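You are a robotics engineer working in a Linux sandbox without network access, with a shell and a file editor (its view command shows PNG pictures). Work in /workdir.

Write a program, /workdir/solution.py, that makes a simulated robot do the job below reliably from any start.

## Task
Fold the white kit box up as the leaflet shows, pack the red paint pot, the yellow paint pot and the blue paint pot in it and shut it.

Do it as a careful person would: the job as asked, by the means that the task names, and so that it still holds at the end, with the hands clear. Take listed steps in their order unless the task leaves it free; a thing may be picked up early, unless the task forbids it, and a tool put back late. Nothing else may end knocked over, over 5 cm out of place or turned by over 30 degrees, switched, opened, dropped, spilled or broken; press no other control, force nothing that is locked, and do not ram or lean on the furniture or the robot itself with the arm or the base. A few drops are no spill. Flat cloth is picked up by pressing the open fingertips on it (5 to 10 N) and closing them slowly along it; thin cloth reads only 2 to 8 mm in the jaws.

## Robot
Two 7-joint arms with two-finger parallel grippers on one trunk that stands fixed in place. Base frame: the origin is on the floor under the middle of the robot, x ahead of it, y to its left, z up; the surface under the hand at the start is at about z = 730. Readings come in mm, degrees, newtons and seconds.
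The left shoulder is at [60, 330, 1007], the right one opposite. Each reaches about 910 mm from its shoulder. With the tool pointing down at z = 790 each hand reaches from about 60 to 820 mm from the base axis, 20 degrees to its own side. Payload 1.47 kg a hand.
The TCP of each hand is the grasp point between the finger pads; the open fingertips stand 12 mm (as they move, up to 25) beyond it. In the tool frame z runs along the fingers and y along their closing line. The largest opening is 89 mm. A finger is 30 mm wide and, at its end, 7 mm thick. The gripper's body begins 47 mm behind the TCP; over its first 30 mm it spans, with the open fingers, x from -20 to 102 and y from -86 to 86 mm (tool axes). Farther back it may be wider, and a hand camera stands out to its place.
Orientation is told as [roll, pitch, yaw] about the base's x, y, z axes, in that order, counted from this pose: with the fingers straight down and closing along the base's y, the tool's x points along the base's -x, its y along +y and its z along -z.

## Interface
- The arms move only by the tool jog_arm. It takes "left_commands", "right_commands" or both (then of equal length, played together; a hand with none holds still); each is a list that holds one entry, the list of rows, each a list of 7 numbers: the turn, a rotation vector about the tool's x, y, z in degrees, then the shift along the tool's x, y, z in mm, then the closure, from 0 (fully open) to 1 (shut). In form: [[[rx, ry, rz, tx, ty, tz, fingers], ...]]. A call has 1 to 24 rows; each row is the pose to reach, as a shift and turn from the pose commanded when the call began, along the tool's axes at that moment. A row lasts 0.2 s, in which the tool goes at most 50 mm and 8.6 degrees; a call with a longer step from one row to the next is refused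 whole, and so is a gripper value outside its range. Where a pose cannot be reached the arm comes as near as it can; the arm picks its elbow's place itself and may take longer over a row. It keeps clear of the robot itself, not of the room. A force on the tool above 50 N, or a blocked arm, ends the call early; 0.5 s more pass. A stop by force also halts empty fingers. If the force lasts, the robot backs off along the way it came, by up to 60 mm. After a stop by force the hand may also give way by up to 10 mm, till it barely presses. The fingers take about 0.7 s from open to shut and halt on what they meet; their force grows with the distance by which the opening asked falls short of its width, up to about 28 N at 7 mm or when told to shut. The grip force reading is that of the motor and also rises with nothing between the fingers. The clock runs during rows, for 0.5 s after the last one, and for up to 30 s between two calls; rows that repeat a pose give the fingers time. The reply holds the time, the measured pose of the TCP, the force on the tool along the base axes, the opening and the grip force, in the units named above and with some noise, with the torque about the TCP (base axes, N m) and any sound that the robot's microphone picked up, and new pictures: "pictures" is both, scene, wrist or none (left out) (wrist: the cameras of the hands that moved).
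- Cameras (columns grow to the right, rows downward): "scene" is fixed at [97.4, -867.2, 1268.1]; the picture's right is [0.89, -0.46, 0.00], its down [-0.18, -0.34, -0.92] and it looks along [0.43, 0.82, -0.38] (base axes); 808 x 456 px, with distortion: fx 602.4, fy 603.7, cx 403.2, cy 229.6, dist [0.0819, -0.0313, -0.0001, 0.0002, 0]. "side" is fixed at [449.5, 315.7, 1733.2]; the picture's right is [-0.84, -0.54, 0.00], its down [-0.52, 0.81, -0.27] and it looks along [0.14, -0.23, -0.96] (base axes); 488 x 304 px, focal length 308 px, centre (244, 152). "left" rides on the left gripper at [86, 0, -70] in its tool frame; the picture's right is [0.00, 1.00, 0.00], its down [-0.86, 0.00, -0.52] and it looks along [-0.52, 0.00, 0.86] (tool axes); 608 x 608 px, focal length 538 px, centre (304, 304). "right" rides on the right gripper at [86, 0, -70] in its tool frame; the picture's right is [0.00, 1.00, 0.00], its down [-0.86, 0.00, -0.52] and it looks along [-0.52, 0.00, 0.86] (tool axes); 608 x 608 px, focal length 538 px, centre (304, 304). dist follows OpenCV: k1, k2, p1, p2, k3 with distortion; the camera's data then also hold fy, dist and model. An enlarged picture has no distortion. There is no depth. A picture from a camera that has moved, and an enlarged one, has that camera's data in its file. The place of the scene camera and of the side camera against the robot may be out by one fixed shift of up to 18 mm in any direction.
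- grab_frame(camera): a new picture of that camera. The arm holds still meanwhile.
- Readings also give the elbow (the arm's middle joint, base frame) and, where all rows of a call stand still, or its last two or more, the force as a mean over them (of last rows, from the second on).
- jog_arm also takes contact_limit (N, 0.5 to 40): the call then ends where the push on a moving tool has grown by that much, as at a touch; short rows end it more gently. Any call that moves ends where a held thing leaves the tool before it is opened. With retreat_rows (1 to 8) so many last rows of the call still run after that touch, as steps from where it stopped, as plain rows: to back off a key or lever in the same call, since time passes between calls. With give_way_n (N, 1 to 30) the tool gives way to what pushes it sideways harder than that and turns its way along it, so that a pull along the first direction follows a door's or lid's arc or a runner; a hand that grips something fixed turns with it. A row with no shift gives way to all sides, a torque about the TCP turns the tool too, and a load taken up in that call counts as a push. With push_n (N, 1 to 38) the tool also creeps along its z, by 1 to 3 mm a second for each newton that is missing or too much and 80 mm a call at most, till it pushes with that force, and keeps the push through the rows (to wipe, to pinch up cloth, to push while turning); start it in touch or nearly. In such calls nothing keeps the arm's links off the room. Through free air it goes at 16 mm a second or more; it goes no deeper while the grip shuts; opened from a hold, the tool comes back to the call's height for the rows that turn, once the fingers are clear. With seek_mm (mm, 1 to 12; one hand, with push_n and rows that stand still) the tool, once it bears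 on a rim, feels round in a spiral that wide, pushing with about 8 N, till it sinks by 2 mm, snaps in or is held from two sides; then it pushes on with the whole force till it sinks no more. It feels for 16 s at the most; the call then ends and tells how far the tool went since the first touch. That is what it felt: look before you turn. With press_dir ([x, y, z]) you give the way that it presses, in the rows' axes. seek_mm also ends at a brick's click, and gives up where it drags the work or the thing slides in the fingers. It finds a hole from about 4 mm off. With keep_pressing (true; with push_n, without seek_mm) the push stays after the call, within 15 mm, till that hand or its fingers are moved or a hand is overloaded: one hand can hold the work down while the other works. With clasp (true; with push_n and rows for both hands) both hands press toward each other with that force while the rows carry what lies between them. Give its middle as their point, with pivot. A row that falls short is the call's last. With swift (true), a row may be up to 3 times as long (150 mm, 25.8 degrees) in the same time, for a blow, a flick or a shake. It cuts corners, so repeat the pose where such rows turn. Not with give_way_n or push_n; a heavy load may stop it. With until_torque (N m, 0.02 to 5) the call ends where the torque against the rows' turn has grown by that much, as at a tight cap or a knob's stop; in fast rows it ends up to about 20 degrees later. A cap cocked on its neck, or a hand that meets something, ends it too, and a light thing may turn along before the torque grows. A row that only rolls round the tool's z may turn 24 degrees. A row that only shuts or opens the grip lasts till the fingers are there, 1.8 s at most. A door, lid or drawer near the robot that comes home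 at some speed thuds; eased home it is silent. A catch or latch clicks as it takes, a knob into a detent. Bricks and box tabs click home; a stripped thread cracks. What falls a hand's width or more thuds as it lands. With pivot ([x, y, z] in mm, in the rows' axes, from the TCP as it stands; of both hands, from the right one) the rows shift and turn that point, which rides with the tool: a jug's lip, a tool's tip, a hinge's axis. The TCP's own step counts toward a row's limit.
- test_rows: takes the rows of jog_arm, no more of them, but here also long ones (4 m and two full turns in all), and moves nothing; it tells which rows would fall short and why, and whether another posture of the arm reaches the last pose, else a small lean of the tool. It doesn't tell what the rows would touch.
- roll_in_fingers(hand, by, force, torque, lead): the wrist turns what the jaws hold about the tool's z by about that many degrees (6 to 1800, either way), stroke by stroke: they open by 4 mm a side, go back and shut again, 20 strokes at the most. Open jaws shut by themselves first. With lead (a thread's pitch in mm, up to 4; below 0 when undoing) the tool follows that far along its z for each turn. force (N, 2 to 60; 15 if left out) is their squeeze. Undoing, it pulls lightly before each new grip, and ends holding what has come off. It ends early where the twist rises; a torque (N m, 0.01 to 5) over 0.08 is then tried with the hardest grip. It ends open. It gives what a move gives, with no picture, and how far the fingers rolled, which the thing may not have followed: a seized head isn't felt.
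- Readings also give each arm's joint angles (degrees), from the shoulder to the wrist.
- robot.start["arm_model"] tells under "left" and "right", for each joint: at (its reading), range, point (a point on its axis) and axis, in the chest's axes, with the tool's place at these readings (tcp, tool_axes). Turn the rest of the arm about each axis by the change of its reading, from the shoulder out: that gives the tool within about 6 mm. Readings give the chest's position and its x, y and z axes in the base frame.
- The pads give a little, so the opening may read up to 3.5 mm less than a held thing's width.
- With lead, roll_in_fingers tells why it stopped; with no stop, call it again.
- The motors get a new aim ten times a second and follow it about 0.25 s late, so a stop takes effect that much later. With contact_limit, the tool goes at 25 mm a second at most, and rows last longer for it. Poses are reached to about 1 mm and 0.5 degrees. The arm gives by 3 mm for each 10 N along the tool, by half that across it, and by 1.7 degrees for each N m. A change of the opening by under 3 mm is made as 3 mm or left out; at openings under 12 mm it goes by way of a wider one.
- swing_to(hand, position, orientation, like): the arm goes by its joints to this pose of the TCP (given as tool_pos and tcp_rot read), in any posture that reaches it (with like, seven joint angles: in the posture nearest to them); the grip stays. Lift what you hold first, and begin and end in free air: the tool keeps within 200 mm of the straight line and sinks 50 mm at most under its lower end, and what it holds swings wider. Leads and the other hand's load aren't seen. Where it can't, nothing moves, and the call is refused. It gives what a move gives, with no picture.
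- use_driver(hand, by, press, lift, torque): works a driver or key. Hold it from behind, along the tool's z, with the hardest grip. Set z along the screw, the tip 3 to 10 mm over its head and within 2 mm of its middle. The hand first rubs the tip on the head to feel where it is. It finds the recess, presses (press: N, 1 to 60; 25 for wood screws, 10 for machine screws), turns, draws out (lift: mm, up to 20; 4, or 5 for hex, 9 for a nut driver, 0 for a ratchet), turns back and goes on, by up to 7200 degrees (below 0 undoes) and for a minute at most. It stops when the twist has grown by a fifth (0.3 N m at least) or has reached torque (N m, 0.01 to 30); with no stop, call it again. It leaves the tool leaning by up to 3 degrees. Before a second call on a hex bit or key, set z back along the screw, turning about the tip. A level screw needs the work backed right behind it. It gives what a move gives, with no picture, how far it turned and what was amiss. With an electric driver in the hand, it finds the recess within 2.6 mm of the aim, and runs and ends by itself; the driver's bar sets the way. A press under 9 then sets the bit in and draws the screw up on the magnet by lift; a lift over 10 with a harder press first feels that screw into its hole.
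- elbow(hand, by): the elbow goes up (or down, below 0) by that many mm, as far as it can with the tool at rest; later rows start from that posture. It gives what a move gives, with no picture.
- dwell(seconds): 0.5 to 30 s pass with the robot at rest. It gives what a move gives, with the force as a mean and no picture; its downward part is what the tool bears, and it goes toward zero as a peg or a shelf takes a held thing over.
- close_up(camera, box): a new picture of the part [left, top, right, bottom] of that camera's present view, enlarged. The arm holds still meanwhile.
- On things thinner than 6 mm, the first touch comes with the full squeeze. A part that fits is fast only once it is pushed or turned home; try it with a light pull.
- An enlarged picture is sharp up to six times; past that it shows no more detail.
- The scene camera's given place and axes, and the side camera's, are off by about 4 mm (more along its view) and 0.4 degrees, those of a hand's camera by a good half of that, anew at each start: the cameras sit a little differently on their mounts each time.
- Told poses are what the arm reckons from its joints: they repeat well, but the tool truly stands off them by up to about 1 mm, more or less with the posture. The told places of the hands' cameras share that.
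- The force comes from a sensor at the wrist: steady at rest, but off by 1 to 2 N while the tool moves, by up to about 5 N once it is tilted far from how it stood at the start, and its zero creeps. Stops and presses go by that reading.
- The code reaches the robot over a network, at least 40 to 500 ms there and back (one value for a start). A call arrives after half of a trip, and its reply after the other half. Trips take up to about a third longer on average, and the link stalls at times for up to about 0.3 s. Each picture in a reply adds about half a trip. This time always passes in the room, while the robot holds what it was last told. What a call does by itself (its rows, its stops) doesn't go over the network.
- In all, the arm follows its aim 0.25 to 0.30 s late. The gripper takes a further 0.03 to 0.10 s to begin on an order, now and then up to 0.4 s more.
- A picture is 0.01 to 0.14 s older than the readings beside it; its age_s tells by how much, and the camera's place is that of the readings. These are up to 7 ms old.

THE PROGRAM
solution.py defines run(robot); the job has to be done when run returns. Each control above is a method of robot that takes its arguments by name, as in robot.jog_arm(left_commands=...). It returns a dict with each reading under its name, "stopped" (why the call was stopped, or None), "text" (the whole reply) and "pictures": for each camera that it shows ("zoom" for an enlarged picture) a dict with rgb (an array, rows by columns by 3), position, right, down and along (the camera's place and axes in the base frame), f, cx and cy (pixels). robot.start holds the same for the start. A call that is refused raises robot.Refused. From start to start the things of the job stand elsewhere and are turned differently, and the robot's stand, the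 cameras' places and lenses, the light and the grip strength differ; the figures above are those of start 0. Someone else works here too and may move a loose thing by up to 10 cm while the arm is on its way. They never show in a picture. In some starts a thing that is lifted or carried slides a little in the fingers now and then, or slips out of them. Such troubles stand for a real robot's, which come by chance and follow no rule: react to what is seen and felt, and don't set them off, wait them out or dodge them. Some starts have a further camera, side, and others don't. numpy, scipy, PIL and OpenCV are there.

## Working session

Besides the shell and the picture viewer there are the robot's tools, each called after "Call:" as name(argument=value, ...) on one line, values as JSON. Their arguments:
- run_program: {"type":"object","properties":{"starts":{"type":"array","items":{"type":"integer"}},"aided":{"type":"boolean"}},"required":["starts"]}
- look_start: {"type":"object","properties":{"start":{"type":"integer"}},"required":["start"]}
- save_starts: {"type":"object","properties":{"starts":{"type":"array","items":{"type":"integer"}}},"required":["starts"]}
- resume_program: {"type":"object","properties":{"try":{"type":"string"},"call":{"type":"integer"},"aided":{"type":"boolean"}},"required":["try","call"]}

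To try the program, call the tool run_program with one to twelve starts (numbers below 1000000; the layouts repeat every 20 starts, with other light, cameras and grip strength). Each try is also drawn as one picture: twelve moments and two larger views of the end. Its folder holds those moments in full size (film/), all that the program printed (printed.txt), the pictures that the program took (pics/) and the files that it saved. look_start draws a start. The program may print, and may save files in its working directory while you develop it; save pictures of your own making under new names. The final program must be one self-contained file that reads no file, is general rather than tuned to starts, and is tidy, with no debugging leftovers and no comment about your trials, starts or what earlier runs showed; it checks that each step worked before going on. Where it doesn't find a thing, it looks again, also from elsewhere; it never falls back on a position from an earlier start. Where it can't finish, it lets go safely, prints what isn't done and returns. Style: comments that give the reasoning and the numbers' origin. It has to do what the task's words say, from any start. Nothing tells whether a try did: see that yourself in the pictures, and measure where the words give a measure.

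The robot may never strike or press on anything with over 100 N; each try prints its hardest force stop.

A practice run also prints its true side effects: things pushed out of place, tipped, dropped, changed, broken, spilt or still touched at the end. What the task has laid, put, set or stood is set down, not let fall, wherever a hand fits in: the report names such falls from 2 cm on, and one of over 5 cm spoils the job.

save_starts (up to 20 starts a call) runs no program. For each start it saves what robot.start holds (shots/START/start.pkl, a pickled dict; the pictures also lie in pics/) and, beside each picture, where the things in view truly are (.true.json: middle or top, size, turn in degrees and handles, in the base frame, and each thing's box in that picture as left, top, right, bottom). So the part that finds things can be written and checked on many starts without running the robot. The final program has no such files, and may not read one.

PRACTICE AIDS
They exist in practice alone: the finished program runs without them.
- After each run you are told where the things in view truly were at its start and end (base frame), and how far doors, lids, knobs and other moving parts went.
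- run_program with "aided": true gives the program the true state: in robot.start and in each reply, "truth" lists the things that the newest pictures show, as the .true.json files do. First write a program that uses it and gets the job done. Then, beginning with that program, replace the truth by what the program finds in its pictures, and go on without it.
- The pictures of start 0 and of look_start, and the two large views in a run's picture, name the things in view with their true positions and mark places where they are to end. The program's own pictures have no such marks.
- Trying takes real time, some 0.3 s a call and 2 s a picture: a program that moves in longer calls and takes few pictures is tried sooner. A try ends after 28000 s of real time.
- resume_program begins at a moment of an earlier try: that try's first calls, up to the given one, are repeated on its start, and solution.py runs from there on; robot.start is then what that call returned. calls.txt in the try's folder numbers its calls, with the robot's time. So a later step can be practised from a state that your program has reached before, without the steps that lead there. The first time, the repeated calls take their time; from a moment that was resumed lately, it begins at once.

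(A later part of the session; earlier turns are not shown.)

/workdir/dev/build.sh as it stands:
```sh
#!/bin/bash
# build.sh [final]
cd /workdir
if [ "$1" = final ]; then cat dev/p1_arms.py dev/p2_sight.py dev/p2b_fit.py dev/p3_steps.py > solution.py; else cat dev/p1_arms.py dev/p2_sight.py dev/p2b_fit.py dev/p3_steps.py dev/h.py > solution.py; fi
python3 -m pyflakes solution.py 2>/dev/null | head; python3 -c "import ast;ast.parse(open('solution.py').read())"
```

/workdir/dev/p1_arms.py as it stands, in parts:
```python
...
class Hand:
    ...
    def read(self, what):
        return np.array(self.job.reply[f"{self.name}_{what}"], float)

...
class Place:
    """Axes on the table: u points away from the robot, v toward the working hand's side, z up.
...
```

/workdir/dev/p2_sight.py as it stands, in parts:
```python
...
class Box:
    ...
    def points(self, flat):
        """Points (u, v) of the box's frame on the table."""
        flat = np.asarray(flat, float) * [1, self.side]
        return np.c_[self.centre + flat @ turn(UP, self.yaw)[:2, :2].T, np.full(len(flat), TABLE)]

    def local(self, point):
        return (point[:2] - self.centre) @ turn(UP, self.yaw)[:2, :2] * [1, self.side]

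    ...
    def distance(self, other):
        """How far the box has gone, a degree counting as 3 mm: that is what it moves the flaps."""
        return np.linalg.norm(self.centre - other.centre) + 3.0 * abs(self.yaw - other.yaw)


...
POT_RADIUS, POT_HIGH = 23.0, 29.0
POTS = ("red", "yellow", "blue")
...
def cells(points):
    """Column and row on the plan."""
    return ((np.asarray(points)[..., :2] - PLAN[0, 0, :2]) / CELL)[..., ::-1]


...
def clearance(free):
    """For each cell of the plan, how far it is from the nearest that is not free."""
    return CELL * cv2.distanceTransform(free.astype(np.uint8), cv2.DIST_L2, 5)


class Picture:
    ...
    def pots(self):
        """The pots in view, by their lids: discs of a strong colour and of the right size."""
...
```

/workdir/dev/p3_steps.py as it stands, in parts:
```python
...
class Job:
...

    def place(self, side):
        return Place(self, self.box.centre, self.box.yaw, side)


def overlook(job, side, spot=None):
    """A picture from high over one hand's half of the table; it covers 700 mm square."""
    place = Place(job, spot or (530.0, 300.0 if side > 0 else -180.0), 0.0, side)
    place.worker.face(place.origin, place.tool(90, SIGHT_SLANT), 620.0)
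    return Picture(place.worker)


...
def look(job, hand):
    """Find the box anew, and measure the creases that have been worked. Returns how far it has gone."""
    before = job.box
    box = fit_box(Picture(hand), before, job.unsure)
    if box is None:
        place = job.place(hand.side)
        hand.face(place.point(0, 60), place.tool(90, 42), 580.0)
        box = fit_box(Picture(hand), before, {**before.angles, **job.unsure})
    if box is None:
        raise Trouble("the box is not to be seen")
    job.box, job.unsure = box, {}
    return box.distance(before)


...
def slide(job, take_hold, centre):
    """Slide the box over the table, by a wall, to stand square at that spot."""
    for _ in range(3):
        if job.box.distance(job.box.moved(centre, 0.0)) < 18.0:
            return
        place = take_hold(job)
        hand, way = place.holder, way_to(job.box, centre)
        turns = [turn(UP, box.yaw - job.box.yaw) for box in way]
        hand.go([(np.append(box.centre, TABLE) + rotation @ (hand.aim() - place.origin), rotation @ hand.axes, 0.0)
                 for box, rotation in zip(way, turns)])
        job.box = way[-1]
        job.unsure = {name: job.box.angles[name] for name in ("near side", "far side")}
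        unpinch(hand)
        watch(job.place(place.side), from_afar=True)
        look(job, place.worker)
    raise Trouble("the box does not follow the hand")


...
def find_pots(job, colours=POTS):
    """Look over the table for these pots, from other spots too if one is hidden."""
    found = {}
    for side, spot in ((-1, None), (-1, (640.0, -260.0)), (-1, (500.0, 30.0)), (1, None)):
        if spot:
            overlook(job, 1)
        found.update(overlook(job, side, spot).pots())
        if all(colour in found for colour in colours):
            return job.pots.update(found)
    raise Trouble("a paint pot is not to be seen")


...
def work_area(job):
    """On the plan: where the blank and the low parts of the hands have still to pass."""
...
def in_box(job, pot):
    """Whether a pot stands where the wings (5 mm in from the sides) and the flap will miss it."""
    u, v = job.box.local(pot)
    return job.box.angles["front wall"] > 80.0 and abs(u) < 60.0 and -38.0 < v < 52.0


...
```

```bash
cd /workdir && for s in 24 34 36 26; do echo == $s; grep -n -B9 -A8 "TROUBLE the fingers have missed" runs/044_start$s/log.txt | cut -c1-170; done | head -120; ls runs/044_start24
```

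```text
== 24
302- 324 r set_down<pack [47.  26.8  9. ] F [ 0.  -0.7  0. ] w 45.5 q [  84   50 -143] 
303- 325 r set_down<pack [46.9 27.   9.2] F [ 0.2 -0.6 -0.2] w 58.0 q [  84   50 -143] 
304- 326 r set_down<pack [47.  26.4 93.4] F [ 0.  -0.8 -0.4] w 58.0 q [  81   60 -143] 
305- 327 r set_down<pack [47.5 27.  93.7] F [ 0.  -0.6 -0.1] w 88.7 q [  82   59 -143] 
306-STEP 13 pack the yellow pot call 328 t 698.4
307- 329 r hover_over<pack [  97.5 -203.5   94. ] F [ 0.  -0.5  0.1] w 88.7 q [  99   51 -169] 
308- 331 r pick_pot<pack [  97.5 -203.9   62.7] F [-0.1 -0.5  0. ] w 66.1 q [ 100   48 -169] 
309- 332 r pick_pot<pack [  97.9 -204.2    8.2] F [ 0.  -0.5 -0.1] w 66.1 q [ 101   42 -170] 
310- 333 r pick_pot<pack [  97.7 -204.6    7.9] F [ 0.1 -0.5 -0.4] w 29.9 q [ 101   42 -170] 
311:TROUBLE the fingers have missed the yellow pot
312- 334 r unpinch<let_go [  97.6 -204.5    8.1] F [ 0.  -0.4 -0.1] w 54.8 q [ 101   42 -170] 
313- 335 r unpinch<let_go [  97.5 -204.7   79.5] F [ 0.  -0.6 -0.5] w 54.8 q [ 100   50 -169] 
314- 336 r unpinch<let_go [  97.8 -204.5   79.7] F [ 0.  -0.7 -0.1] w 54.8 q [  99   51 -169] 
315-STEP 13 pack the yellow pot call 336 t 710.5
316- 337 r hover_over<pack [  97.3 -204.3   94.2] F [ 0.  -0.5 -0.1] w 88.7 q [  99   51 -169] 
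317- 339 r hover_over<pack [ 117.1 -277.4   94.4] F [ 0.1 -0.3  0. ] w 88.7 q [  98   52 -170] 
318- 341 r pick_pot<pack [ 116.3 -280.9   63.1] F [ 0.1 -0.5  0.1] w 66.1 q [  99   49 -170] 
319- 342 r pick_pot<pack [ 116.3 -280.2    7.8] F [ 0.2 -0.5  0.2] w 66.1 q [ 100   42 -169] 
== 34
312- 334 r set_down<pack [48.6 28.8 10.6] F [-0.2 -0.8  0. ] w 45.1 q [  96   44 -140] 
313- 335 r set_down<pack [48.4 28.8 10.9] F [-0.1 -0.6 -0.2] w 57.9 q [  96   44 -140] 
314- 336 r set_down<pack [48.9 29.1 95.9] F [-0.3 -0.5 -0.3] w 57.9 q [  94   54 -140] 
315- 337 r set_down<pack [48.9 29.1 95.8] F [-0.1 -0.5 -0.4] w 89.0 q [  94   53 -140] 
316-STEP 13 pack the yellow pot call 338 t 679.4
317- 339 r hover_over<pack [ -39.9 -296.9   95.7] F [ 0.1 -0.9 -0.2] w 89.0 q [ 146   39 -167] 
318- 341 r pick_pot<pack [ -39.1 -296.    64.4] F [-0.1 -0.6 -0.2] w 65.6 q [ 147   34 -167] 
319- 342 r pick_pot<pack [ -39.1 -296.2    9.5] F [-0.1 -0.3 -0.2] w 65.6 q [ 148   24 -170] 
320- 343 r pick_pot<pack [ -38.7 -296.     9.2] F [-0.3 -0.4 -0.2] w 29.4 q [ 148   25 -170] 
321:TROUBLE the fingers have missed the yellow pot
322- 344 r unpinch<let_go [ -38.8 -296.1    9.6] F [-0.2 -0.7 -0.2] w 54.7 q [ 148   24 -170] 
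323- 345 r unpinch<let_go [ -39.  -295.8   81.5] F [-0.2 -0.6 -0.2] w 54.7 q [ 146   38 -166] 
324- 346 r unpinch<let_go [ -38.8 -295.6   81.3] F [-0.3 -0.3 -0.4] w 54.7 q [ 146   38 -166] 
325-STEP 13 pack the yellow pot call 346 t 690.8
326- 347 r hover_over<pack [ -38.7 -295.5   96.1] F [-0.2 -0.5 -0.1] w 89.0 q [ 146   39 -166] 
327- 349 r overlook<find_pots [  58.  -239.9  505.5] F [-0.5 -0.1 -0.9] w 89.0 q [ 68 105 -86] 
328- 351 r hover_over<pack [   0.2 -210.5   95.4] F [-0.1 -0.7 -0.3] w 89.0 q [ 134   41 -168] 
329- 353 r pick_pot<pack [   0.1 -209.1   63.7] F [-0.1 -0.5 -0.2] w 65.6 q [ 135   37 -168] 
== 36
21- 31 r set_down<clear_way [133.8 479.2   4.8] F [-0.1 -0.2  0.2] w 45.6 q [ 122   34 -175] 
22- 32 r set_down<clear_way [133.4 479.3   4.8] F [ 0.2  0.2 -0.1] w 58.0 q [ 122   33 -174] 
23- 33 r set_down<clear_way [132.8 479.6  89.8] F [ 0.1 -0.1 -0.3] w 58.0 q [ 121   45 -170] 
24- 34 r set_down<clear_way [133.5 479.2  90.4] F [-0.1 -0.1  0.1] w 88.8 q [ 121   44 -170] 
25- 36 r overlook<find_pots [119.  477.5 504.3] F [ 0.9  0.2 -0.2] w 88.8 q [ 70 105 -86] 
26- 38 r hover_over<clear_way [185.6 386.1  95.1] F [ 0.   0.  -0.4] w 88.8 q [  98   52 -170] 
27- 40 r pick_pot<clear_way [184.4 385.   63.6] F [ 0.2 -0.1 -0.2] w 66.1 q [  99   49 -170] 
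28- 41 r pick_pot<clear_way [184.6 385.4   8.7] F [ 0.   0.1 -0.4] w 66.1 q [ 100   42 -169] 
29- 42 r pick_pot<clear_way [184.2 385.5   8.7] F [-0.1 -0.1 -0.5] w 30.0 q [ 100   43 -169] 
30:TROUBLE the fingers have missed the yellow pot
31- 43 r unpinch<let_go [185.1 385.5   8.9] F [-0.1 -0.3 -0.2] w 55.2 q [ 100   42 -169] 
32- 44 r unpinch<let_go [184.1 385.4  81. ] F [ 0.1 -0.4 -0.5] w 55.2 q [  99   51 -169] 
33- 45 r unpinch<let_go [184.5 385.1  81.1] F [ 0.1 -0.1 -0.2] w 55.2 q [  98   51 -169] 
34-STEP 2 clear the way call 45 t 75.7
35- 47 r overlook<find_pots [118.7 477.9 504.7] F [0.6 0.2 0. ] w 88.8 q [ 70 104 -86] 
36- 49 r hover_over<clear_way [104.3 406.6  94.9] F [-0.1  0.2 -0.3] w 88.8 q [ 119   45 -169] 
37- 51 r pick_pot<clear_way [103.9 405.7  64. ] F [0. 0. 0.] w 66.4 q [ 120   41 -169] 
38- 52 r pick_pot<clear_way [103.9 406.1   8.7] F [0. 0. 0.] w 66.4 q [ 120   34 -169] 
== 26
300- 324 l watch<fold_flap [  0.  356.  282.8] F [-0.1 -0.3 -0.5] w 88.7 q [  92   95 -124] 
301-LOOK 325 (570.0,30.0,0.0) NS=89 FS=89 NBE=86 FBE=87 NFE=90 FFE=90 FW=90 WT=87 IW=95 NW=97 FWG=96 LF=54 err [-0.8 -1.9] -0.1 NW:96 
302- 326 r unpress<release [ 33.  195.5  17. ] F [-0.3 -0.6  0. ] w 0.0 q [62 38 19] 
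303- 327 r release<fold_flap [ 32.1 195.2  91. ] F [-0.5 -0.9  0.2] w 0.0 q [63 44 22] 
304-STEP 12 pack the red pot call 327 t 701.6
305- 329 r hover_over<pack [ -50.7 -176.    93.6] F [-0.5 -0.4 -0.3] w 88.7 q [ 122   44 -160] 
306- 331 r pick_pot<pack [ -51.2 -173.4   63. ] F [ 0.1 -0.9 -0.1] w 65.9 q [ 122   41 -158] 
307- 332 r pick_pot<pack [ -50.9 -173.8    7.3] F [-0.1 -0.8 -0.4] w 65.9 q [ 122   34 -154] 
308- 333 r pick_pot<pack [ -50.8 -173.6    7.7] F [ 0.1 -1.   0. ] w 30.0 q [ 123   35 -155] 
309:TROUBLE the fingers have missed the red pot
310- 334 r unpinch<let_go [ -51.  -173.7    8.1] F [ 0.2 -0.9 -0.5] w 55.3 q [ 123   34 -154] 
311- 335 r unpinch<let_go [ -52.4 -173.5   79.8] F [-0.1 -0.9 -0.1] w 55.3 q [ 122   44 -159] 
312- 336 r unpinch<let_go [ -51.9 -173.5   80. ] F [-0.2 -0.6 -0.1] w 55.3 q [ 122   44 -159] 
313-STEP 12 pack the red pot call 336 t 719.6
314- 337 r hover_over<pack [ -50.7 -173.7   93.9] F [ 0.  -1.  -0.4] w 88.7 q [ 121   45 -160] 
315- 339 r hover_over<pack [ -80.6 -225.2   94. ] F [-0.2 -0.7 -0.1] w 88.7 q [ 132   41 -164] 
316- 341 r pick_pot<pack [ -80.7 -225.1   63.1] F [-0.2 -0.7 -0.4] w 65.9 q [ 132   38 -162] 
317- 342 r pick_pot<pack [ -80.6 -225.4    8. ] F [ 0.3 -0.6 -0.6] w 65.9 q [ 133   30 -156] 
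calls.txt
film
film.png
log.txt
pics
printed.txt
solution.py
state10.pkl
state11.pkl
state12.pkl
state13.pkl
state14.pkl
state15.pkl
state16.pkl
state2.pkl
state3.pkl
state4.pkl
state5.pkl
state6.pkl
state7.pkl
state8.pkl
state9.pkl
views.pkl
```

```bash
cd /workdir && python3 - <<'E'
p='dev/p3_steps.py'
s=open(p).read()
s=s.replace('''    def place(self, side):
        return Place(self, self.box.centre, self.box.yaw, side)
''','''    def place(self, side):
        return Place(self, self.box.centre, self.box.yaw, side)

    def box_is_at(self, box):
        """Pots that stand in the box have gone along with it."""
        self.pots.update({colour: box.points([self.box.local(pot)])[0]
                          for colour, pot in self.pots.items() if in_box(self, pot)})
        self.box = box
''')
s=s.replace('''    job.box, job.unsure = box, {}
    return box.distance(before)''','''    job.box_is_at(box)
    job.unsure = {}
    return box.distance(before)''')
s=s.replace('''        job.box = way[-1]
''','''        job.box_is_at(way[-1])
''')
s=s.replace('''        overlook(job, 1)
        find_pots(job)
        from_work = clearance(1 - work_area(job))
        in_way = [colour for colour, pot in job.pots.items() if not in_box(job, pot)
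                  and from_work[tuple(np.round(cells(pot)[::-1]).astype(int))] < POT_RADIUS + 10.0]
''','''        loose = [colour for colour in POTS if not in_box(job, job.pots[colour])]
        overlook(job, 1)
        find_pots(job, loose)
        from_work = clearance(1 - work_area(job))
        in_way = [colour for colour in loose
                  if from_work[tuple(np.round(cells(job.pots[colour])[::-1]).astype(int))] < POT_RADIUS + 10.0]
''')
open(p,'w').write(s)
E
dev/build.sh final
```

```text
(no output)
```

Call:
run_program(starts=[40,41,42,43,44,45,46,47,48,49,51,56])

```text
start 40: the program ran to its end; ended at 949 s after 432 calls; force stops 0; side effects: none; picture: runs/047_start40/film.png
truly, at the start (base frame, mm): white kit box middle [642.0, 188.0, 731.0], turned -15.0 degrees; red paint pot middle [558.0, -57.0, 744.0], turned -14.0 degrees; white kit box inside top [643.0, 190.0, 733.0], turned -15.0 degrees; yellow paint pot middle [561.0, -178.0, 744.0], turned 109.0 degrees; blue paint pot middle [672.0, -159.0, 744.0], turned -153.0 degrees; white kit box left front ear middle [494.0, 112.0, 731.0], turned to -0.0 degrees (shut 90.0, open 0.0); white kit box left side middle [523.0, 221.0, 731.0], turned to 0.0 degrees (shut 90.0, open 0.0); white kit box left back ear middle [553.0, 329.0, 731.0], turned to 0.0 degrees (shut 90.0, open 0.0); white kit box front wall middle [612.0, 79.0, 731.0], turned to -0.0 degrees (shut 90.0, open 0.0); white kit box wall top middle [604.0, 50.0, 731.0], turned to -0.0 degrees (shut 90.0, open 0.0); white kit box inner wall middle [597.0, 22.0, 731.0], turned to -0.0 degrees (shut 90.0, open 0.0); white kit box back wall middle [672.0, 297.0, 731.0], turned to -0.0 degrees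 (shut 90.0, open 0.0); white kit box left lid wing middle [593.0, 435.0, 731.0], turned to 0.0 degrees (shut 90.0, open 0.0); white kit box right front ear middle [731.0, 47.0, 731.0], turned to -0.0 degrees (shut 90.0, open 0.0); white kit box right side middle [761.0, 156.0, 731.0], turned to 0.0 degrees (shut 90.0, open 0.0)
truly, at the end (base frame, mm): white kit box middle [567.0, 29.0, 731.0], turned 1.0 degrees; red paint pot middle [614.0, 57.0, 747.0], turned -23.0 degrees; white kit box inside top [567.0, 31.0, 733.0], turned 1.0 degrees; yellow paint pot middle [520.0, 55.0, 747.0], turned 106.0 degrees; blue paint pot middle [569.0, 4.0, 747.0], turned -153.0 degrees; white kit box left front ear middle [502.0, -56.0, 758.0], turned to 89.6 degrees (shut 90.0, open 0.0); white kit box wall top middle [569.0, -54.0, 785.0], turned to 87.7 degrees (shut 90.0, open 0.0); white kit box front wall middle [569.0, -57.0, 758.0], turned to 89.5 degrees (shut 90.0, open 0.0); white kit box inner wall middle [569.0, -50.0, 759.0], turned to 91.6 degrees (shut 90.0, open 0.0); white kit box lid flap middle [569.0, -46.0, 757.0], turned to 85.4 degrees (shut 90.0, open 0.0); white kit box left side middle [470.0, 27.0, 758.0], turned to 89.6 degrees (shut 90.0, open 0.0); white kit box left lid wing middle [477.0, 31.0, 761.0], turned to 96.0 degrees (shut 90.0, open 0.0); white kit box lid middle [567.0, 37.0, 782.0], turned to 94.3 degrees (shut 90.0, open 0.0); white kit box right front ear middle [636.0, -52.0, 758.0], turned to 89.6 degrees (shut 90.0, open 0.0); white kit box left back ear middle [497.0, 111.0, 758.0], turned to 89.5 degrees (shut 90.0, open 0.0); white kit box right lid wing middle [656.0, 36.0, 761.0], turned to 96.5 degrees (shut 90.0, open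 0.0)
truly, parts that move: white kit box left front ear turns from 90 (shut) to 0 (open) degrees: -0 at the start, -22.4 to 164.5 on the way, 89.6 at the end; white kit box left side turns from 90 (shut) to 0 (open) degrees: 0 at the start, 0 to 144.3 on the way, 89.6 at the end; white kit box left back ear turns from 90 (shut) to 0 (open) degrees: 0 at the start, -22.4 to 163.3 on the way, 89.5 at the end; white kit box front wall turns from 90 (shut) to 0 (open) degrees: -0 at the start, -0.1 to 90.5 on the way, 89.5 at the end; white kit box wall top turns from 90 (shut) to 0 (open) degrees: -0 at the start, -0 to 88.2 on the way, 87.7 at the end; white kit box inner wall turns from 90 (shut) to 0 (open) degrees: -0 at the start, -0 to 122.7 on the way, 91.6 at the end; white kit box back wall turns from 90 (shut) to 0 (open) degrees: -0 at the start, -0.2 to 90.5 on the way, 87.7 at the end; white kit box left lid wing turns from 90 (shut) to 0 (open) degrees: 0 at the start, -0.1 to 167.6 on the way, 96 at the end
The box is folded, packed and shut.

start 41: the program ran to its end; ended at 934 s after 423 calls; force stops 0; side effects: none; picture: runs/047_start41/film.png
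truly, at the start (base frame, mm): white kit box middle [494.0, 240.0, 731.0], turned 13.0 degrees; red paint pot middle [506.0, -104.0, 744.0], turned 129.0 degrees; white kit box inside top [493.0, 242.0, 733.0], turned 13.0 degrees; yellow paint pot middle [670.0, -197.0, 744.0], turned -111.0 degrees; blue paint pot middle [554.0, -210.0, 744.0], turned 3.0 degrees; white kit box left side middle [374.0, 212.0, 731.0], turned to 0.0 degrees (shut 90.0, open 0.0); white kit box left front ear middle [399.0, 103.0, 731.0], turned to -0.0 degrees (shut 90.0, open 0.0); white kit box left back ear middle [348.0, 322.0, 731.0], turned to 0.0 degrees (shut 90.0, open 0.0); white kit box front wall middle [519.0, 130.0, 731.0], turned to -0.0 degrees (shut 90.0, open 0.0); white kit box back wall middle [468.0, 351.0, 731.0], turned to -0.0 degrees (shut 90.0, open 0.0); white kit box wall top middle [526.0, 101.0, 731.0], turned to -0.0 degrees (shut 90.0, open 0.0); white kit box inner wall middle [533.0, 72.0, 731.0], turned to -0.0 degrees (shut 90.0, open 0.0); white kit box right side middle [614.0, 268.0, 731.0], turned to 0.0 degrees (shut 90.0, open 0.0); white kit box left lid wing middle [333.0, 434.0, 731.0], turned to 0.0 degrees (shut 90.0, open 0.0); white kit box right front ear middle [639.0, 159.0, 731.0], turned to -0.0 degrees (shut 90.0, open 0.0); white kit box right back ear middle [588.0, 378.0, 731.0], turned to 0.0 degrees (shut 90.0, open 0.0)
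truly, at the end (base frame, mm): white kit box middle [429.0, 31.0, 731.0], turned 1.0 degrees; red paint pot middle [475.0, 61.0, 747.0], turned 119.0 degrees; white kit box inside top [429.0, 32.0, 733.0], turned 1.0 degrees; yellow paint pot middle [383.0, 60.0, 747.0], turned -110.0 degrees; blue paint pot middle [431.0, 9.0, 747.0], turned 2.0 degrees; white kit box left front ear middle [363.0, -54.0, 758.0], turned to 89.6 degrees (shut 90.0, open 0.0); white kit box wall top middle [431.0, -53.0, 785.0], turned to 88.9 degrees (shut 90.0, open 0.0); white kit box front wall middle [431.0, -56.0, 758.0], turned to 89.5 degrees (shut 90.0, open 0.0); white kit box inner wall middle [431.0, -49.0, 759.0], turned to 90.3 degrees (shut 90.0, open 0.0); white kit box lid flap middle [430.0, -45.0, 756.0], turned to 85.2 degrees (shut 90.0, open 0.0); white kit box left side middle [333.0, 29.0, 758.0], turned to 89.7 degrees (shut 90.0, open 0.0); white kit box left lid wing middle [339.0, 34.0, 761.0], turned to 95.8 degrees (shut 90.0, open 0.0); white kit box lid middle [429.0, 38.0, 781.0], turned to 94.5 degrees (shut 90.0, open 0.0); white kit box right front ear middle [498.0, -52.0, 758.0], turned to 89.6 degrees (shut 90.0, open 0.0); white kit box left back ear middle [361.0, 113.0, 758.0], turned to 89.5 degrees (shut 90.0, open 0.0); white kit box right lid wing middle [519.0, 36.0, 761.0], turned to 95.2 degrees (shut 90.0, open 0.0)
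truly, parts that move: white kit box left side turns from 90 (shut) to 0 (open) degrees: 0 at the start, 0 to 143.6 on the way, 89.7 at the end; white kit box left front ear turns from 90 (shut) to 0 (open) degrees: -0 at the start, -20.6 to 162.3 on the way, 89.6 at the end; white kit box left back ear turns from 90 (shut) to 0 (open) degrees: 0 at the start, -20.5 to 161.3 on the way, 89.5 at the end; white kit box front wall turns from 90 (shut) to 0 (open) degrees: -0 at the start, -0.1 to 90.6 on the way, 89.5 at the end; white kit box back wall turns from 90 (shut) to 0 (open) degrees: -0 at the start, -0.1 to 90.5 on the way, 87.8 at the end; white kit box wall top turns from 90 (shut) to 0 (open) degrees: -0 at the start, -0 to 90 on the way, 88.9 at the end; white kit box inner wall turns from 90 (shut) to 0 (open) degrees: -0 at the start, -0 to 122.9 on the way, 90.3 at the end; white kit box right side turns from 90 (shut) to 0 (open) degrees: 0 at the start, 0 to 141.5 on the way, 89.7 at the end
The box is folded, packed and shut.

start 42: the program ran to its end; ended at 927 s after 433 calls; force stops 0; side effects: none; picture: runs/047_start42/film.png
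truly, at the start (base frame, mm): white kit box middle [459.0, 167.0, 731.0], turned -9.0 degrees; red paint pot middle [435.0, -197.0, 744.0], turned -122.0 degrees; white kit box inside top [459.0, 169.0, 733.0], turned -9.0 degrees; yellow paint pot middle [438.0, -99.0, 744.0], turned 18.0 degrees; blue paint pot middle [522.0, -193.0, 744.0], turned 121.0 degrees; white kit box back wall middle [476.0, 279.0, 731.0], turned to -0.0 degrees (shut 90.0, open 0.0); white kit box left back ear middle [354.0, 297.0, 731.0], turned to 0.0 degrees (shut 90.0, open 0.0); white kit box right back ear middle [598.0, 260.0, 731.0], turned to 0.0 degrees (shut 90.0, open 0.0); white kit box lid middle [492.0, 386.0, 731.0], turned to 0.0 degrees (shut 90.0, open 0.0); white kit box left side middle [337.0, 186.0, 731.0], turned to 0.0 degrees (shut 90.0, open 0.0); white kit box right side middle [581.0, 149.0, 731.0], turned to 0.0 degrees (shut 90.0, open 0.0); white kit box left lid wing middle [381.0, 406.0, 731.0], turned to 0.0 degrees (shut 90.0, open 0.0); white kit box right lid wing middle [604.0, 372.0, 731.0], turned to 0.0 degrees (shut 90.0, open 0.0); kit box leaflet middle [746.0, 268.0, 863.0], turned -92.0 degrees; white kit box front wall middle [442.0, 55.0, 731.0], turned to -0.0 degrees (shut 90.0, open 0.0); white kit box wall top middle [438.0, 26.0, 731.0], turned to -0.0 degrees (shut 90.0, open 0.0)
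truly, at the end (base frame, mm): white kit box middle [429.0, 28.0, 731.0], turned 0.0 degrees; red paint pot middle [475.0, 57.0, 747.0], turned -130.0 degrees; white kit box inside top [429.0, 30.0, 733.0], turned 0.0 degrees; yellow paint pot middle [381.0, 56.0, 747.0], turned 5.0 degrees; blue paint pot middle [429.0, 6.0, 747.0], turned 118.0 degrees; white kit box left front ear middle [362.0, -56.0, 758.0], turned to 89.6 degrees (shut 90.0, open 0.0); white kit box wall top middle [429.0, -56.0, 785.0], turned to 88.1 degrees (shut 90.0, open 0.0); white kit box front wall middle [429.0, -59.0, 758.0], turned to 89.5 degrees (shut 90.0, open 0.0); white kit box inner wall middle [429.0, -52.0, 759.0], turned to 91.2 degrees (shut 90.0, open 0.0); white kit box lid flap middle [429.0, -47.0, 757.0], turned to 85.4 degrees (shut 90.0, open 0.0); white kit box left side middle [332.0, 27.0, 758.0], turned to 89.6 degrees (shut 90.0, open 0.0); white kit box left lid wing middle [339.0, 32.0, 761.0], turned to 95.4 degrees (shut 90.0, open 0.0); white kit box lid middle [429.0, 35.0, 782.0], turned to 94.3 degrees (shut 90.0, open 0.0); white kit box right front ear middle [497.0, -55.0, 758.0], turned to 89.6 degrees (shut 90.0, open 0.0); white kit box left back ear middle [361.0, 111.0, 758.0], turned to 89.5 degrees (shut 90.0, open 0.0); white kit box right lid wing middle [519.0, 33.0, 761.0], turned to 96.3 degrees (shut 90.0, open 0.0)
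truly, parts that move: white kit box back wall turns from 90 (shut) to 0 (open) degrees: -0 at the start, -0.1 to 90.5 on the way, 87.7 at the end; white kit box left back ear turns from 90 (shut) to 0 (open) degrees: 0 at the start, -19.3 to 163.2 on the way, 89.5 at the end; white kit box right back ear turns from 90 (shut) to 0 (open) degrees: 0 at the start, -14.9 to 163.7 on the way, 89.5 at the end; white kit box lid turns from 90 (shut) to 0 (open) degrees: 0 at the start, -0.9 to 94.3 on the way, 94.3 at the end; white kit box left side turns from 90 (shut) to 0 (open) degrees: 0 at the start, 0 to 143.2 on the way, 89.6 at the end; white kit box right side turns from 90 (shut) to 0 (open) degrees: 0 at the start, 0 to 141.8 on the way, 89.6 at the end; white kit box left lid wing turns from 90 (shut) to 0 (open) degrees: 0 at the start, 0 to 166.1 on the way, 95.4 at the end; white kit box right lid wing turns from 90 (shut) to 0 (open) degrees: 0 at the start, 0 to 168.3 on the way, 96.3 at the end
Could not pack the yellow pot: what the right hand held has slipped from it.
The box is folded, packed and shut.

start 43: the program ran to its end; ended at 981 s after 414 calls; force stops 0; side effects: none; picture: runs/047_start43/film.png
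truly, at the start (base frame, mm): white kit box middle [551.0, 110.0, 731.0], turned 28.0 degrees; red paint pot middle [528.0, -161.0, 744.0], turned -12.0 degrees; white kit box inside top [551.0, 112.0, 733.0], turned 28.0 degrees; yellow paint pot middle [638.0, -298.0, 744.0], turned -53.0 degrees; blue paint pot middle [556.0, -246.0, 744.0], turned 149.0 degrees; white kit box left side middle [442.0, 53.0, 731.0], turned to 0.0 degrees (shut 90.0, open 0.0); white kit box back wall middle [499.0, 211.0, 731.0], turned to -0.0 degrees (shut 90.0, open 0.0); white kit box left back ear middle [390.0, 153.0, 731.0], turned to 0.0 degrees (shut 90.0, open 0.0); white kit box front wall middle [604.0, 10.0, 731.0], turned to -0.0 degrees (shut 90.0, open 0.0); white kit box left front ear middle [494.0, -46.0, 731.0], turned to -0.0 degrees (shut 90.0, open 0.0); white kit box lid middle [449.0, 306.0, 731.0], turned to 0.0 degrees (shut 90.0, open 0.0); white kit box right side middle [661.0, 167.0, 731.0], turned to 0.0 degrees (shut 90.0, open 0.0); white kit box left lid wing middle [348.0, 257.0, 731.0], turned to 0.0 degrees (shut 90.0, open 0.0); white kit box right back ear middle [608.0, 267.0, 731.0], turned to 0.0 degrees (shut 90.0, open 0.0); white kit box wall top middle [618.0, -17.0, 731.0], turned to -0.0 degrees (shut 90.0, open 0.0); white kit box inner wall middle [631.0, -43.0, 731.0], turned to -0.0 degrees (shut 90.0, open 0.0)
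truly, at the end (base frame, mm): white kit box middle [516.0, 28.0, 731.0], turned 1.0 degrees; red paint pot middle [562.0, 58.0, 747.0], turned -20.0 degrees; white kit box inside top [516.0, 30.0, 733.0], turned 1.0 degrees; yellow paint pot middle [469.0, 56.0, 747.0], turned -43.0 degrees; blue paint pot middle [517.0, 6.0, 747.0], turned 153.0 degrees; white kit box left front ear middle [450.0, -56.0, 758.0], turned to 89.6 degrees (shut 90.0, open 0.0); white kit box wall top middle [517.0, -55.0, 785.0], turned to 88.2 degrees (shut 90.0, open 0.0); white kit box front wall middle [517.0, -59.0, 758.0], turned to 89.5 degrees (shut 90.0, open 0.0); white kit box inner wall middle [517.0, -52.0, 759.0], turned to 91.0 degrees (shut 90.0, open 0.0); white kit box lid flap middle [517.0, -47.0, 756.0], turned to 85.2 degrees (shut 90.0, open 0.0); white kit box left side middle [420.0, 27.0, 758.0], turned to 89.7 degrees (shut 90.0, open 0.0); white kit box left lid wing middle [427.0, 32.0, 761.0], turned to 96.0 degrees (shut 90.0, open 0.0); white kit box lid middle [516.0, 35.0, 781.0], turned to 94.5 degrees (shut 90.0, open 0.0); white kit box right front ear middle [585.0, -55.0, 758.0], turned to 89.6 degrees (shut 90.0, open 0.0); white kit box left back ear middle [448.0, 111.0, 758.0], turned to 89.5 degrees (shut 90.0, open 0.0); white kit box right lid wing middle [606.0, 34.0, 761.0], turned to 97.6 degrees (shut 90.0, open 0.0)
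truly, parts that move: white kit box left side turns from 90 (shut) to 0 (open) degrees: 0 at the start, 0 to 142.4 on the way, 89.7 at the end; white kit box back wall turns from 90 (shut) to 0 (open) degrees: -0 at the start, -0.1 to 90.5 on the way, 87.8 at the end; white kit box left back ear turns from 90 (shut) to 0 (open) degrees: 0 at the start, -17.2 to 164.1 on the way, 89.5 at the end; white kit box front wall turns from 90 (shut) to 0 (open) degrees: -0 at the start, -0.1 to 90.6 on the way, 89.5 at the end; white kit box left front ear turns from 90 (shut) to 0 (open) degrees: -0 at the start, -17.3 to 163.9 on the way, 89.6 at the end; white kit box lid turns from 90 (shut) to 0 (open) degrees: 0 at the start, -1 to 94.5 on the way, 94.5 at the end; white kit box right side turns from 90 (shut) to 0 (open) degrees: 0 at the start, 0 to 140.9 on the way, 89.7 at the end; white kit box left lid wing turns from 90 (shut) to 0 (open) degrees: 0 at the start, 0 to 166.4 on the way, 96 at the end
The box is folded, packed and shut.

start 44: the program ran to its end; ended at 892 s after 436 calls; force stops 0; side effects: none; picture: runs/047_start44/film.png
truly, at the start (base frame, mm): white kit box middle [626.0, 142.0, 731.0], turned -6.0 degrees; red paint pot middle [568.0, -282.0, 744.0], turned -98.0 degrees; white kit box inside top [626.0, 144.0, 733.0], turned -6.0 degrees; yellow paint pot middle [621.0, -173.0, 744.0], turned -132.0 degrees; blue paint pot middle [758.0, -245.0, 744.0], turned 172.0 degrees; white kit box left side middle [503.0, 156.0, 731.0], turned to 0.0 degrees (shut 90.0, open 0.0); white kit box left front ear middle [491.0, 44.0, 731.0], turned to -0.0 degrees (shut 90.0, open 0.0); white kit box left back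 ear middle [516.0, 268.0, 731.0], turned to 0.0 degrees (shut 90.0, open 0.0); white kit box front wall middle [613.0, 29.0, 731.0], turned to -0.0 degrees (shut 90.0, open 0.0); white kit box wall top middle [610.0, 0.0, 731.0], turned to -0.0 degrees (shut 90.0, open 0.0); white kit box inner wall middle [607.0, -30.0, 731.0], turned to -0.0 degrees (shut 90.0, open 0.0); white kit box back wall middle [639.0, 255.0, 731.0], turned to -0.0 degrees (shut 90.0, open 0.0); white kit box left lid wing middle [539.0, 378.0, 731.0], turned to 0.0 degrees (shut 90.0, open 0.0); white kit box right side middle [748.0, 128.0, 731.0], turned to 0.0 degrees (shut 90.0, open 0.0); white kit box right front ear middle [736.0, 16.0, 731.0], turned to -0.0 degrees (shut 90.0, open 0.0); white kit box lid middle [651.0, 362.0, 731.0], turned to 0.0 degrees (shut 90.0, open 0.0)
truly, at the end (base frame, mm): white kit box middle [516.0, 27.0, 731.0], turned 1.0 degrees; red paint pot middle [561.0, 58.0, 747.0], turned -91.0 degrees; white kit box inside top [516.0, 29.0, 733.0], turned 1.0 degrees; yellow paint pot middle [467.0, 50.0, 747.0], turned -134.0 degrees; blue paint pot middle [516.0, 3.0, 747.0], turned 179.0 degrees; white kit box left front ear middle [450.0, -58.0, 758.0], turned to 89.6 degrees (shut 90.0, open 0.0); white kit box wall top middle [517.0, -56.0, 785.0], turned to 88.6 degrees (shut 90.0, open 0.0); white kit box front wall middle [517.0, -60.0, 758.0], turned to 89.5 degrees (shut 90.0, open 0.0); white kit box inner wall middle [517.0, -53.0, 759.0], turned to 90.6 degrees (shut 90.0, open 0.0); white kit box lid flap middle [517.0, -48.0, 756.0], turned to 85.2 degrees (shut 90.0, open 0.0); white kit box left side middle [419.0, 25.0, 758.0],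 turned to 89.7 degrees (shut 90.0, open 0.0); white kit box left lid wing middle [426.0, 30.0, 761.0], turned to 96.1 degrees (shut 90.0, open 0.0); white kit box lid middle [516.0, 34.0, 781.0], turned to 94.5 degrees (shut 90.0, open 0.0); white kit box right front ear middle [585.0, -55.0, 758.0], turned to 89.6 degrees (shut 90.0, open 0.0); white kit box left back ear middle [447.0, 109.0, 758.0], turned to 89.5 degrees (shut 90.0, open 0.0); white kit box right lid wing middle [606.0, 33.0, 760.0], turned to 94.4 degrees (shut 90.0, open 0.0)
truly, parts that move: white kit box left side turns from 90 (shut) to 0 (open) degrees: 0 at the start, 0 to 143.7 on the way, 89.7 at the end; white kit box left front ear turns from 90 (shut) to 0 (open) degrees: -0 at the start, -20.8 to 163.7 on the way, 89.6 at the end; white kit box left back ear turns from 90 (shut) to 0 (open) degrees: 0 at the start, -20.7 to 162.8 on the way, 89.5 at the end; white kit box front wall turns from 90 (shut) to 0 (open) degrees: -0 at the start, -0.1 to 90.7 on the way, 89.5 at the end; white kit box wall top turns from 90 (shut) to 0 (open) degrees: -0 at the start, -0 to 88.8 on the way, 88.6 at the end; white kit box inner wall turns from 90 (shut) to 0 (open) degrees: -0 at the start, -0 to 116.1 on the way, 90.6 at the end; white kit box back wall turns from 90 (shut) to 0 (open) degrees: -0 at the start, -0.2 to 90.5 on the way, 87.8 at the end; white kit box left lid wing turns from 90 (shut) to 0 (open) degrees: 0 at the start, 0 to 167.9 on the way, 96.1 at the end
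Could not fold and lock the front wall: the inner wall has not turned in.
The box is folded, packed and shut.

start 45: the program ran to its end; ended at 867 s after 421 calls; force stops 0; side effects: none; picture: runs/047_start45/film.png
truly, at the start (base frame, mm): white kit box middle [480.0, 170.0, 731.0], turned -11.0 degrees; red paint pot middle [705.0, -89.0, 744.0], turned -134.0 degrees; white kit box inside top [480.0, 171.0, 733.0], turned -11.0 degrees; yellow paint pot middle [628.0, -98.0, 744.0], turned -5.0 degrees; blue paint pot middle [369.0, -87.0, 744.0], turned 51.0 degrees; white kit box left side middle [359.0, 194.0, 731.0], turned to 0.0 degrees (shut 90.0, open 0.0); white kit box left back ear middle [381.0, 304.0, 731.0], turned to 0.0 degrees (shut 90.0, open 0.0); white kit box back wall middle [502.0, 281.0, 731.0], turned to -0.0 degrees (shut 90.0, open 0.0); white kit box inner wall middle [446.0, 0.0, 731.0], turned to -0.0 degrees (shut 90.0, open 0.0); white kit box left front ear middle [337.0, 83.0, 731.0], turned to -0.0 degrees (shut 90.0, open 0.0); white kit box front wall middle [458.0, 58.0, 731.0], turned to -0.0 degrees (shut 90.0, open 0.0); white kit box wall top middle [452.0, 29.0, 731.0], turned to -0.0 degrees (shut 90.0, open 0.0); white kit box left lid wing middle [413.0, 412.0, 731.0], turned to 0.0 degrees (shut 90.0, open 0.0); white kit box right side middle [601.0, 146.0, 731.0], turned to 0.0 degrees (shut 90.0, open 0.0); white kit box lid middle [523.0, 387.0, 731.0], turned to 0.0 degrees (shut 90.0, open 0.0); white kit box right back ear middle [622.0, 256.0, 731.0], turned to 0.0 degrees (shut 90.0, open 0.0)
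truly, at the end (base frame, mm): white kit box middle [430.0, 32.0, 731.0], turned 1.0 degrees; red paint pot middle [476.0, 63.0, 747.0], turned -142.0 degrees; white kit box inside top [430.0, 33.0, 733.0], turned 1.0 degrees; yellow paint pot middle [384.0, 60.0, 747.0], turned -14.0 degrees; blue paint pot middle [431.0, 10.0, 747.0], turned 37.0 degrees; white kit box left front ear middle [363.0, -52.0, 758.0], turned to 89.6 degrees (shut 90.0, open 0.0); white kit box wall top middle [431.0, -52.0, 785.0], turned to 88.9 degrees (shut 90.0, open 0.0); white kit box front wall middle [431.0, -55.0, 758.0], turned to 89.5 degrees (shut 90.0, open 0.0); white kit box inner wall middle [431.0, -48.0, 759.0], turned to 90.3 degrees (shut 90.0, open 0.0); white kit box lid flap middle [430.0, -43.0, 756.0], turned to 85.2 degrees (shut 90.0, open 0.0); white kit box left side middle [333.0, 31.0, 758.0], turned to 89.7 degrees (shut 90.0, open 0.0); white kit box left lid wing middle [339.0, 35.0, 760.0], turned to 95.0 degrees (shut 90.0, open 0.0); white kit box lid middle [430.0, 39.0, 781.0], turned to 94.6 degrees (shut 90.0, open 0.0); white kit box right front ear middle [498.0, -51.0, 758.0], turned to 89.6 degrees (shut 90.0, open 0.0); white kit box left back ear middle [362.0, 115.0, 758.0], turned to 89.5 degrees (shut 90.0, open 0.0); white kit box right lid wing middle [520.0, 37.0, 760.0], turned to 94.9 degrees (shut 90.0, open 0.0)
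truly, parts that move: white kit box left side turns from 90 (shut) to 0 (open) degrees: 0 at the start, 0 to 144.2 on the way, 89.7 at the end; white kit box left back ear turns from 90 (shut) to 0 (open) degrees: 0 at the start, -22.1 to 163.8 on the way, 89.5 at the end; white kit box back wall turns from 90 (shut) to 0 (open) degrees: -0 at the start, -0.2 to 90.5 on the way, 87.8 at the end; white kit box inner wall turns from 90 (shut) to 0 (open) degrees: -0 at the start, -0 to 121.4 on the way, 90.3 at the end; white kit box left front ear turns from 90 (shut) to 0 (open) degrees: -0 at the start, -22.1 to 166.9 on the way, 89.6 at the end; white kit box front wall turns from 90 (shut) to 0 (open) degrees: -0 at the start, -0.2 to 90.7 on the way, 89.5 at the end; white kit box wall top turns from 90 (shut) to 0 (open) degrees: -0 at the start, -0 to 89.2 on the way, 88.9 at the end; white kit box left lid wing turns from 90 (shut) to 0 (open) degrees: 0 at the start, 0 to 166.3 on the way, 95 at the end
Could not clear the way: the fingers have missed the blue pot.
The box is folded, packed and shut.

start 46: the program ran to its end; ended at 1022 s after 436 calls; force stops 0; side effects: none; picture: runs/047_start46/film.png
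truly, at the start (base frame, mm): white kit box middle [645.0, 262.0, 731.0], turned -5.0 degrees; red paint pot middle [518.0, -146.0, 744.0], turned -106.0 degrees; white kit box inside top [645.0, 264.0, 733.0], turned -5.0 degrees; yellow paint pot middle [766.0, 5.0, 744.0], turned 95.0 degrees; blue paint pot middle [657.0, -31.0, 744.0], turned 48.0 degrees; white kit box left front ear middle [513.0, 161.0, 731.0], turned to -0.0 degrees (shut 90.0, open 0.0); white kit box left side middle [522.0, 273.0, 731.0], turned to 0.0 degrees (shut 90.0, open 0.0); white kit box left back ear middle [533.0, 385.0, 731.0], turned to 0.0 degrees (shut 90.0, open 0.0); white kit box front wall middle [635.0, 149.0, 731.0], turned to -0.0 degrees (shut 90.0, open 0.0); white kit box wall top middle [632.0, 120.0, 731.0], turned to -0.0 degrees (shut 90.0, open 0.0); white kit box inner wall middle [630.0, 90.0, 731.0], turned to -0.0 degrees (shut 90.0, open 0.0); white kit box back wall middle [655.0, 375.0, 731.0], turned to -0.0 degrees (shut 90.0, open 0.0)
truly, at the end (base frame, mm): white kit box middle [565.0, 28.0, 731.0], turned 1.0 degrees; red paint pot middle [612.0, 57.0, 747.0], turned -114.0 degrees; white kit box inside top [565.0, 29.0, 733.0], turned 1.0 degrees; yellow paint pot middle [518.0, 55.0, 747.0], turned 85.0 degrees; blue paint pot middle [566.0, 4.0, 747.0], turned 39.0 degrees; white kit box left front ear middle [499.0, -56.0, 758.0], turned to 89.6 degrees (shut 90.0, open 0.0); white kit box wall top middle [566.0, -56.0, 785.0], turned to 88.3 degrees (shut 90.0, open 0.0); white kit box front wall middle [566.0, -59.0, 758.0], turned to 89.5 degrees (shut 90.0, open 0.0); white kit box inner wall middle [566.0, -52.0, 759.0],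 turned to 90.9 degrees (shut 90.0, open 0.0); white kit box lid flap middle [566.0, -47.0, 756.0], turned to 85.2 degrees (shut 90.0, open 0.0); white kit box left side middle [468.0, 27.0, 758.0], turned to 89.7 degrees (shut 90.0, open 0.0); white kit box left lid wing middle [475.0, 31.0, 761.0], turned to 95.5 degrees (shut 90.0, open 0.0); white kit box lid middle [565.0, 35.0, 781.0], turned to 94.5 degrees (shut 90.0, open 0.0); white kit box right front ear middle [633.0, -55.0, 758.0], turned to 89.6 degrees (shut 90.0, open 0.0); white kit box left back ear middle [497.0, 111.0, 758.0], turned to 89.5 degrees (shut 90.0, open 0.0); white kit box right lid wing middle [655.0, 33.0, 761.0], turned to 96.7 degrees (shut 90.0, open 0.0)
truly, parts that move: white kit box left front ear turns from 90 (shut) to 0 (open) degrees: -0 at the start, -22.3 to 162 on the way, 89.6 at the end; white kit box left side turns from 90 (shut) to 0 (open) degrees: 0 at the start, 0 to 144.2 on the way, 89.7 at the end; white kit box left back ear turns from 90 (shut) to 0 (open) degrees: 0 at the start, -22.3 to 164.8 on the way, 89.5 at the end; white kit box front wall turns from 90 (shut) to 0 (open) degrees: -0 at the start, -0.1 to 90.5 on the way, 89.5 at the end; white kit box wall top turns from 90 (shut) to 0 (open) degrees: -0 at the start, -0 to 89.2 on the way, 88.3 at the end; white kit box inner wall turns from 90 (shut) to 0 (open) degrees: -0 at the start, -0 to 123.2 on the way, 90.9 at the end; white kit box back wall turns from 90 (shut) to 0 (open) degrees: -0 at the start, -0.1 to 90.5 on the way, 87.8 at the end; white kit box lid turns from 90 (shut) to 0 (open) degrees: 0 at the start, -1 to 94.5 on the way, 94.5 at the end
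The box is folded, packed and shut.

start 47: the program ran to its end; ended at 972 s after 425 calls; force stops 0; side effects: none; picture: runs/047_start47/film.png
truly, at the start (base frame, mm): white kit box middle [541.0, 184.0, 731.0], turned -3.0 degrees; red paint pot middle [442.0, -100.0, 744.0], turned 179.0 degrees; white kit box inside top [541.0, 185.0, 733.0], turned -3.0 degrees; yellow paint pot middle [665.0, -84.0, 744.0], turned 104.0 degrees; blue paint pot middle [746.0, -156.0, 744.0], turned 115.0 degrees; white kit box left side middle [418.0, 190.0, 731.0], turned to 0.0 degrees (shut 90.0, open 0.0); white kit box left front ear middle [413.0, 78.0, 731.0], turned to -0.0 degrees (shut 90.0, open 0.0); white kit box front wall middle [535.0, 70.0, 731.0], turned to -0.0 degrees (shut 90.0, open 0.0); white kit box left back ear middle [424.0, 302.0, 731.0], turned to 0.0 degrees (shut 90.0, open 0.0); white kit box wall top middle [534.0, 41.0, 731.0], turned to -0.0 degrees (shut 90.0, open 0.0); white kit box back wall middle [547.0, 297.0, 731.0], turned to -0.0 degrees (shut 90.0, open 0.0); white kit box inner wall middle [532.0, 11.0, 731.0], turned to -0.0 degrees (shut 90.0, open 0.0); white kit box right side middle [664.0, 177.0, 731.0], turned to 0.0 degrees (shut 90.0, open 0.0); white kit box right front ear middle [658.0, 65.0, 731.0], turned to -0.0 degrees (shut 90.0, open 0.0); white kit box left lid wing middle [440.0, 414.0, 731.0], turned to 0.0 degrees (shut 90.0, open 0.0); white kit box right back ear middle [670.0, 290.0, 731.0], turned to 0.0 degrees (shut 90.0, open 0.0)
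truly, at the end (base frame, mm): white kit box middle [466.0, 30.0, 731.0], turned 1.0 degrees; red paint pot middle [511.0, 58.0, 747.0], turned 171.0 degrees; white kit box inside top [466.0, 32.0, 733.0], turned 1.0 degrees; yellow paint pot middle [417.0, 57.0, 747.0], turned 95.0 degrees; blue paint pot middle [466.0, 6.0, 747.0], turned 115.0 degrees; white kit box left front ear middle [400.0, -54.0, 758.0], turned to 89.6 degrees (shut 90.0, open 0.0); white kit box wall top middle [467.0, -54.0, 785.0], turned to 88.0 degrees (shut 90.0, open 0.0); white kit box front wall middle [467.0, -57.0, 758.0], turned to 89.5 degrees (shut 90.0, open 0.0); white kit box inner wall middle [467.0, -50.0, 759.0], turned to 91.2 degrees (shut 90.0, open 0.0); white kit box lid flap middle [467.0, -45.0, 756.0], turned to 85.2 degrees (shut 90.0, open 0.0); white kit box left side middle [369.0, 29.0, 758.0], turned to 89.7 degrees (shut 90.0, open 0.0); white kit box left lid wing middle [376.0, 33.0, 761.0], turned to 96.5 degrees (shut 90.0, open 0.0); white kit box lid middle [466.0, 37.0, 781.0], turned to 94.5 degrees (shut 90.0, open 0.0); white kit box right front ear middle [534.0, -53.0, 758.0], turned to 89.6 degrees (shut 90.0, open 0.0); white kit box left back ear middle [398.0, 112.0, 758.0], turned to 89.5 degrees (shut 90.0, open 0.0); white kit box right lid wing middle [556.0, 35.0, 761.0], turned to 96.4 degrees (shut 90.0, open 0.0)
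truly, parts that move: white kit box left side turns from 90 (shut) to 0 (open) degrees: 0 at the start, 0 to 143.7 on the way, 89.7 at the end; white kit box left front ear turns from 90 (shut) to 0 (open) degrees: -0 at the start, -20.9 to 163.2 on the way, 89.6 at the end; white kit box front wall turns from 90 (shut) to 0 (open) degrees: -0 at the start, -0.1 to 90.6 on the way, 89.5 at the end; white kit box left back ear turns from 90 (shut) to 0 (open) degrees: 0 at the start, -20.9 to 163.9 on the way, 89.5 at the end; white kit box wall top turns from 90 (shut) to 0 (open) degrees: -0 at the start, -0 to 88.1 on the way, 88 at the end; white kit box back wall turns from 90 (shut) to 0 (open) degrees: -0 at the start, -0.1 to 90.5 on the way, 87.8 at the end; white kit box inner wall turns from 90 (shut) to 0 (open) degrees: -0 at the start, -0 to 123.3 on the way, 91.2 at the end; white kit box right side turns from 90 (shut) to 0 (open) degrees: 0 at the start, 0 to 141.1 on the way, 89.7 at the end
The box is folded, packed and shut.

start 48: the program ran to its end; ended at 14 s after 10 calls; force stops 0; side effects: none; picture: runs/047_start48/film.png
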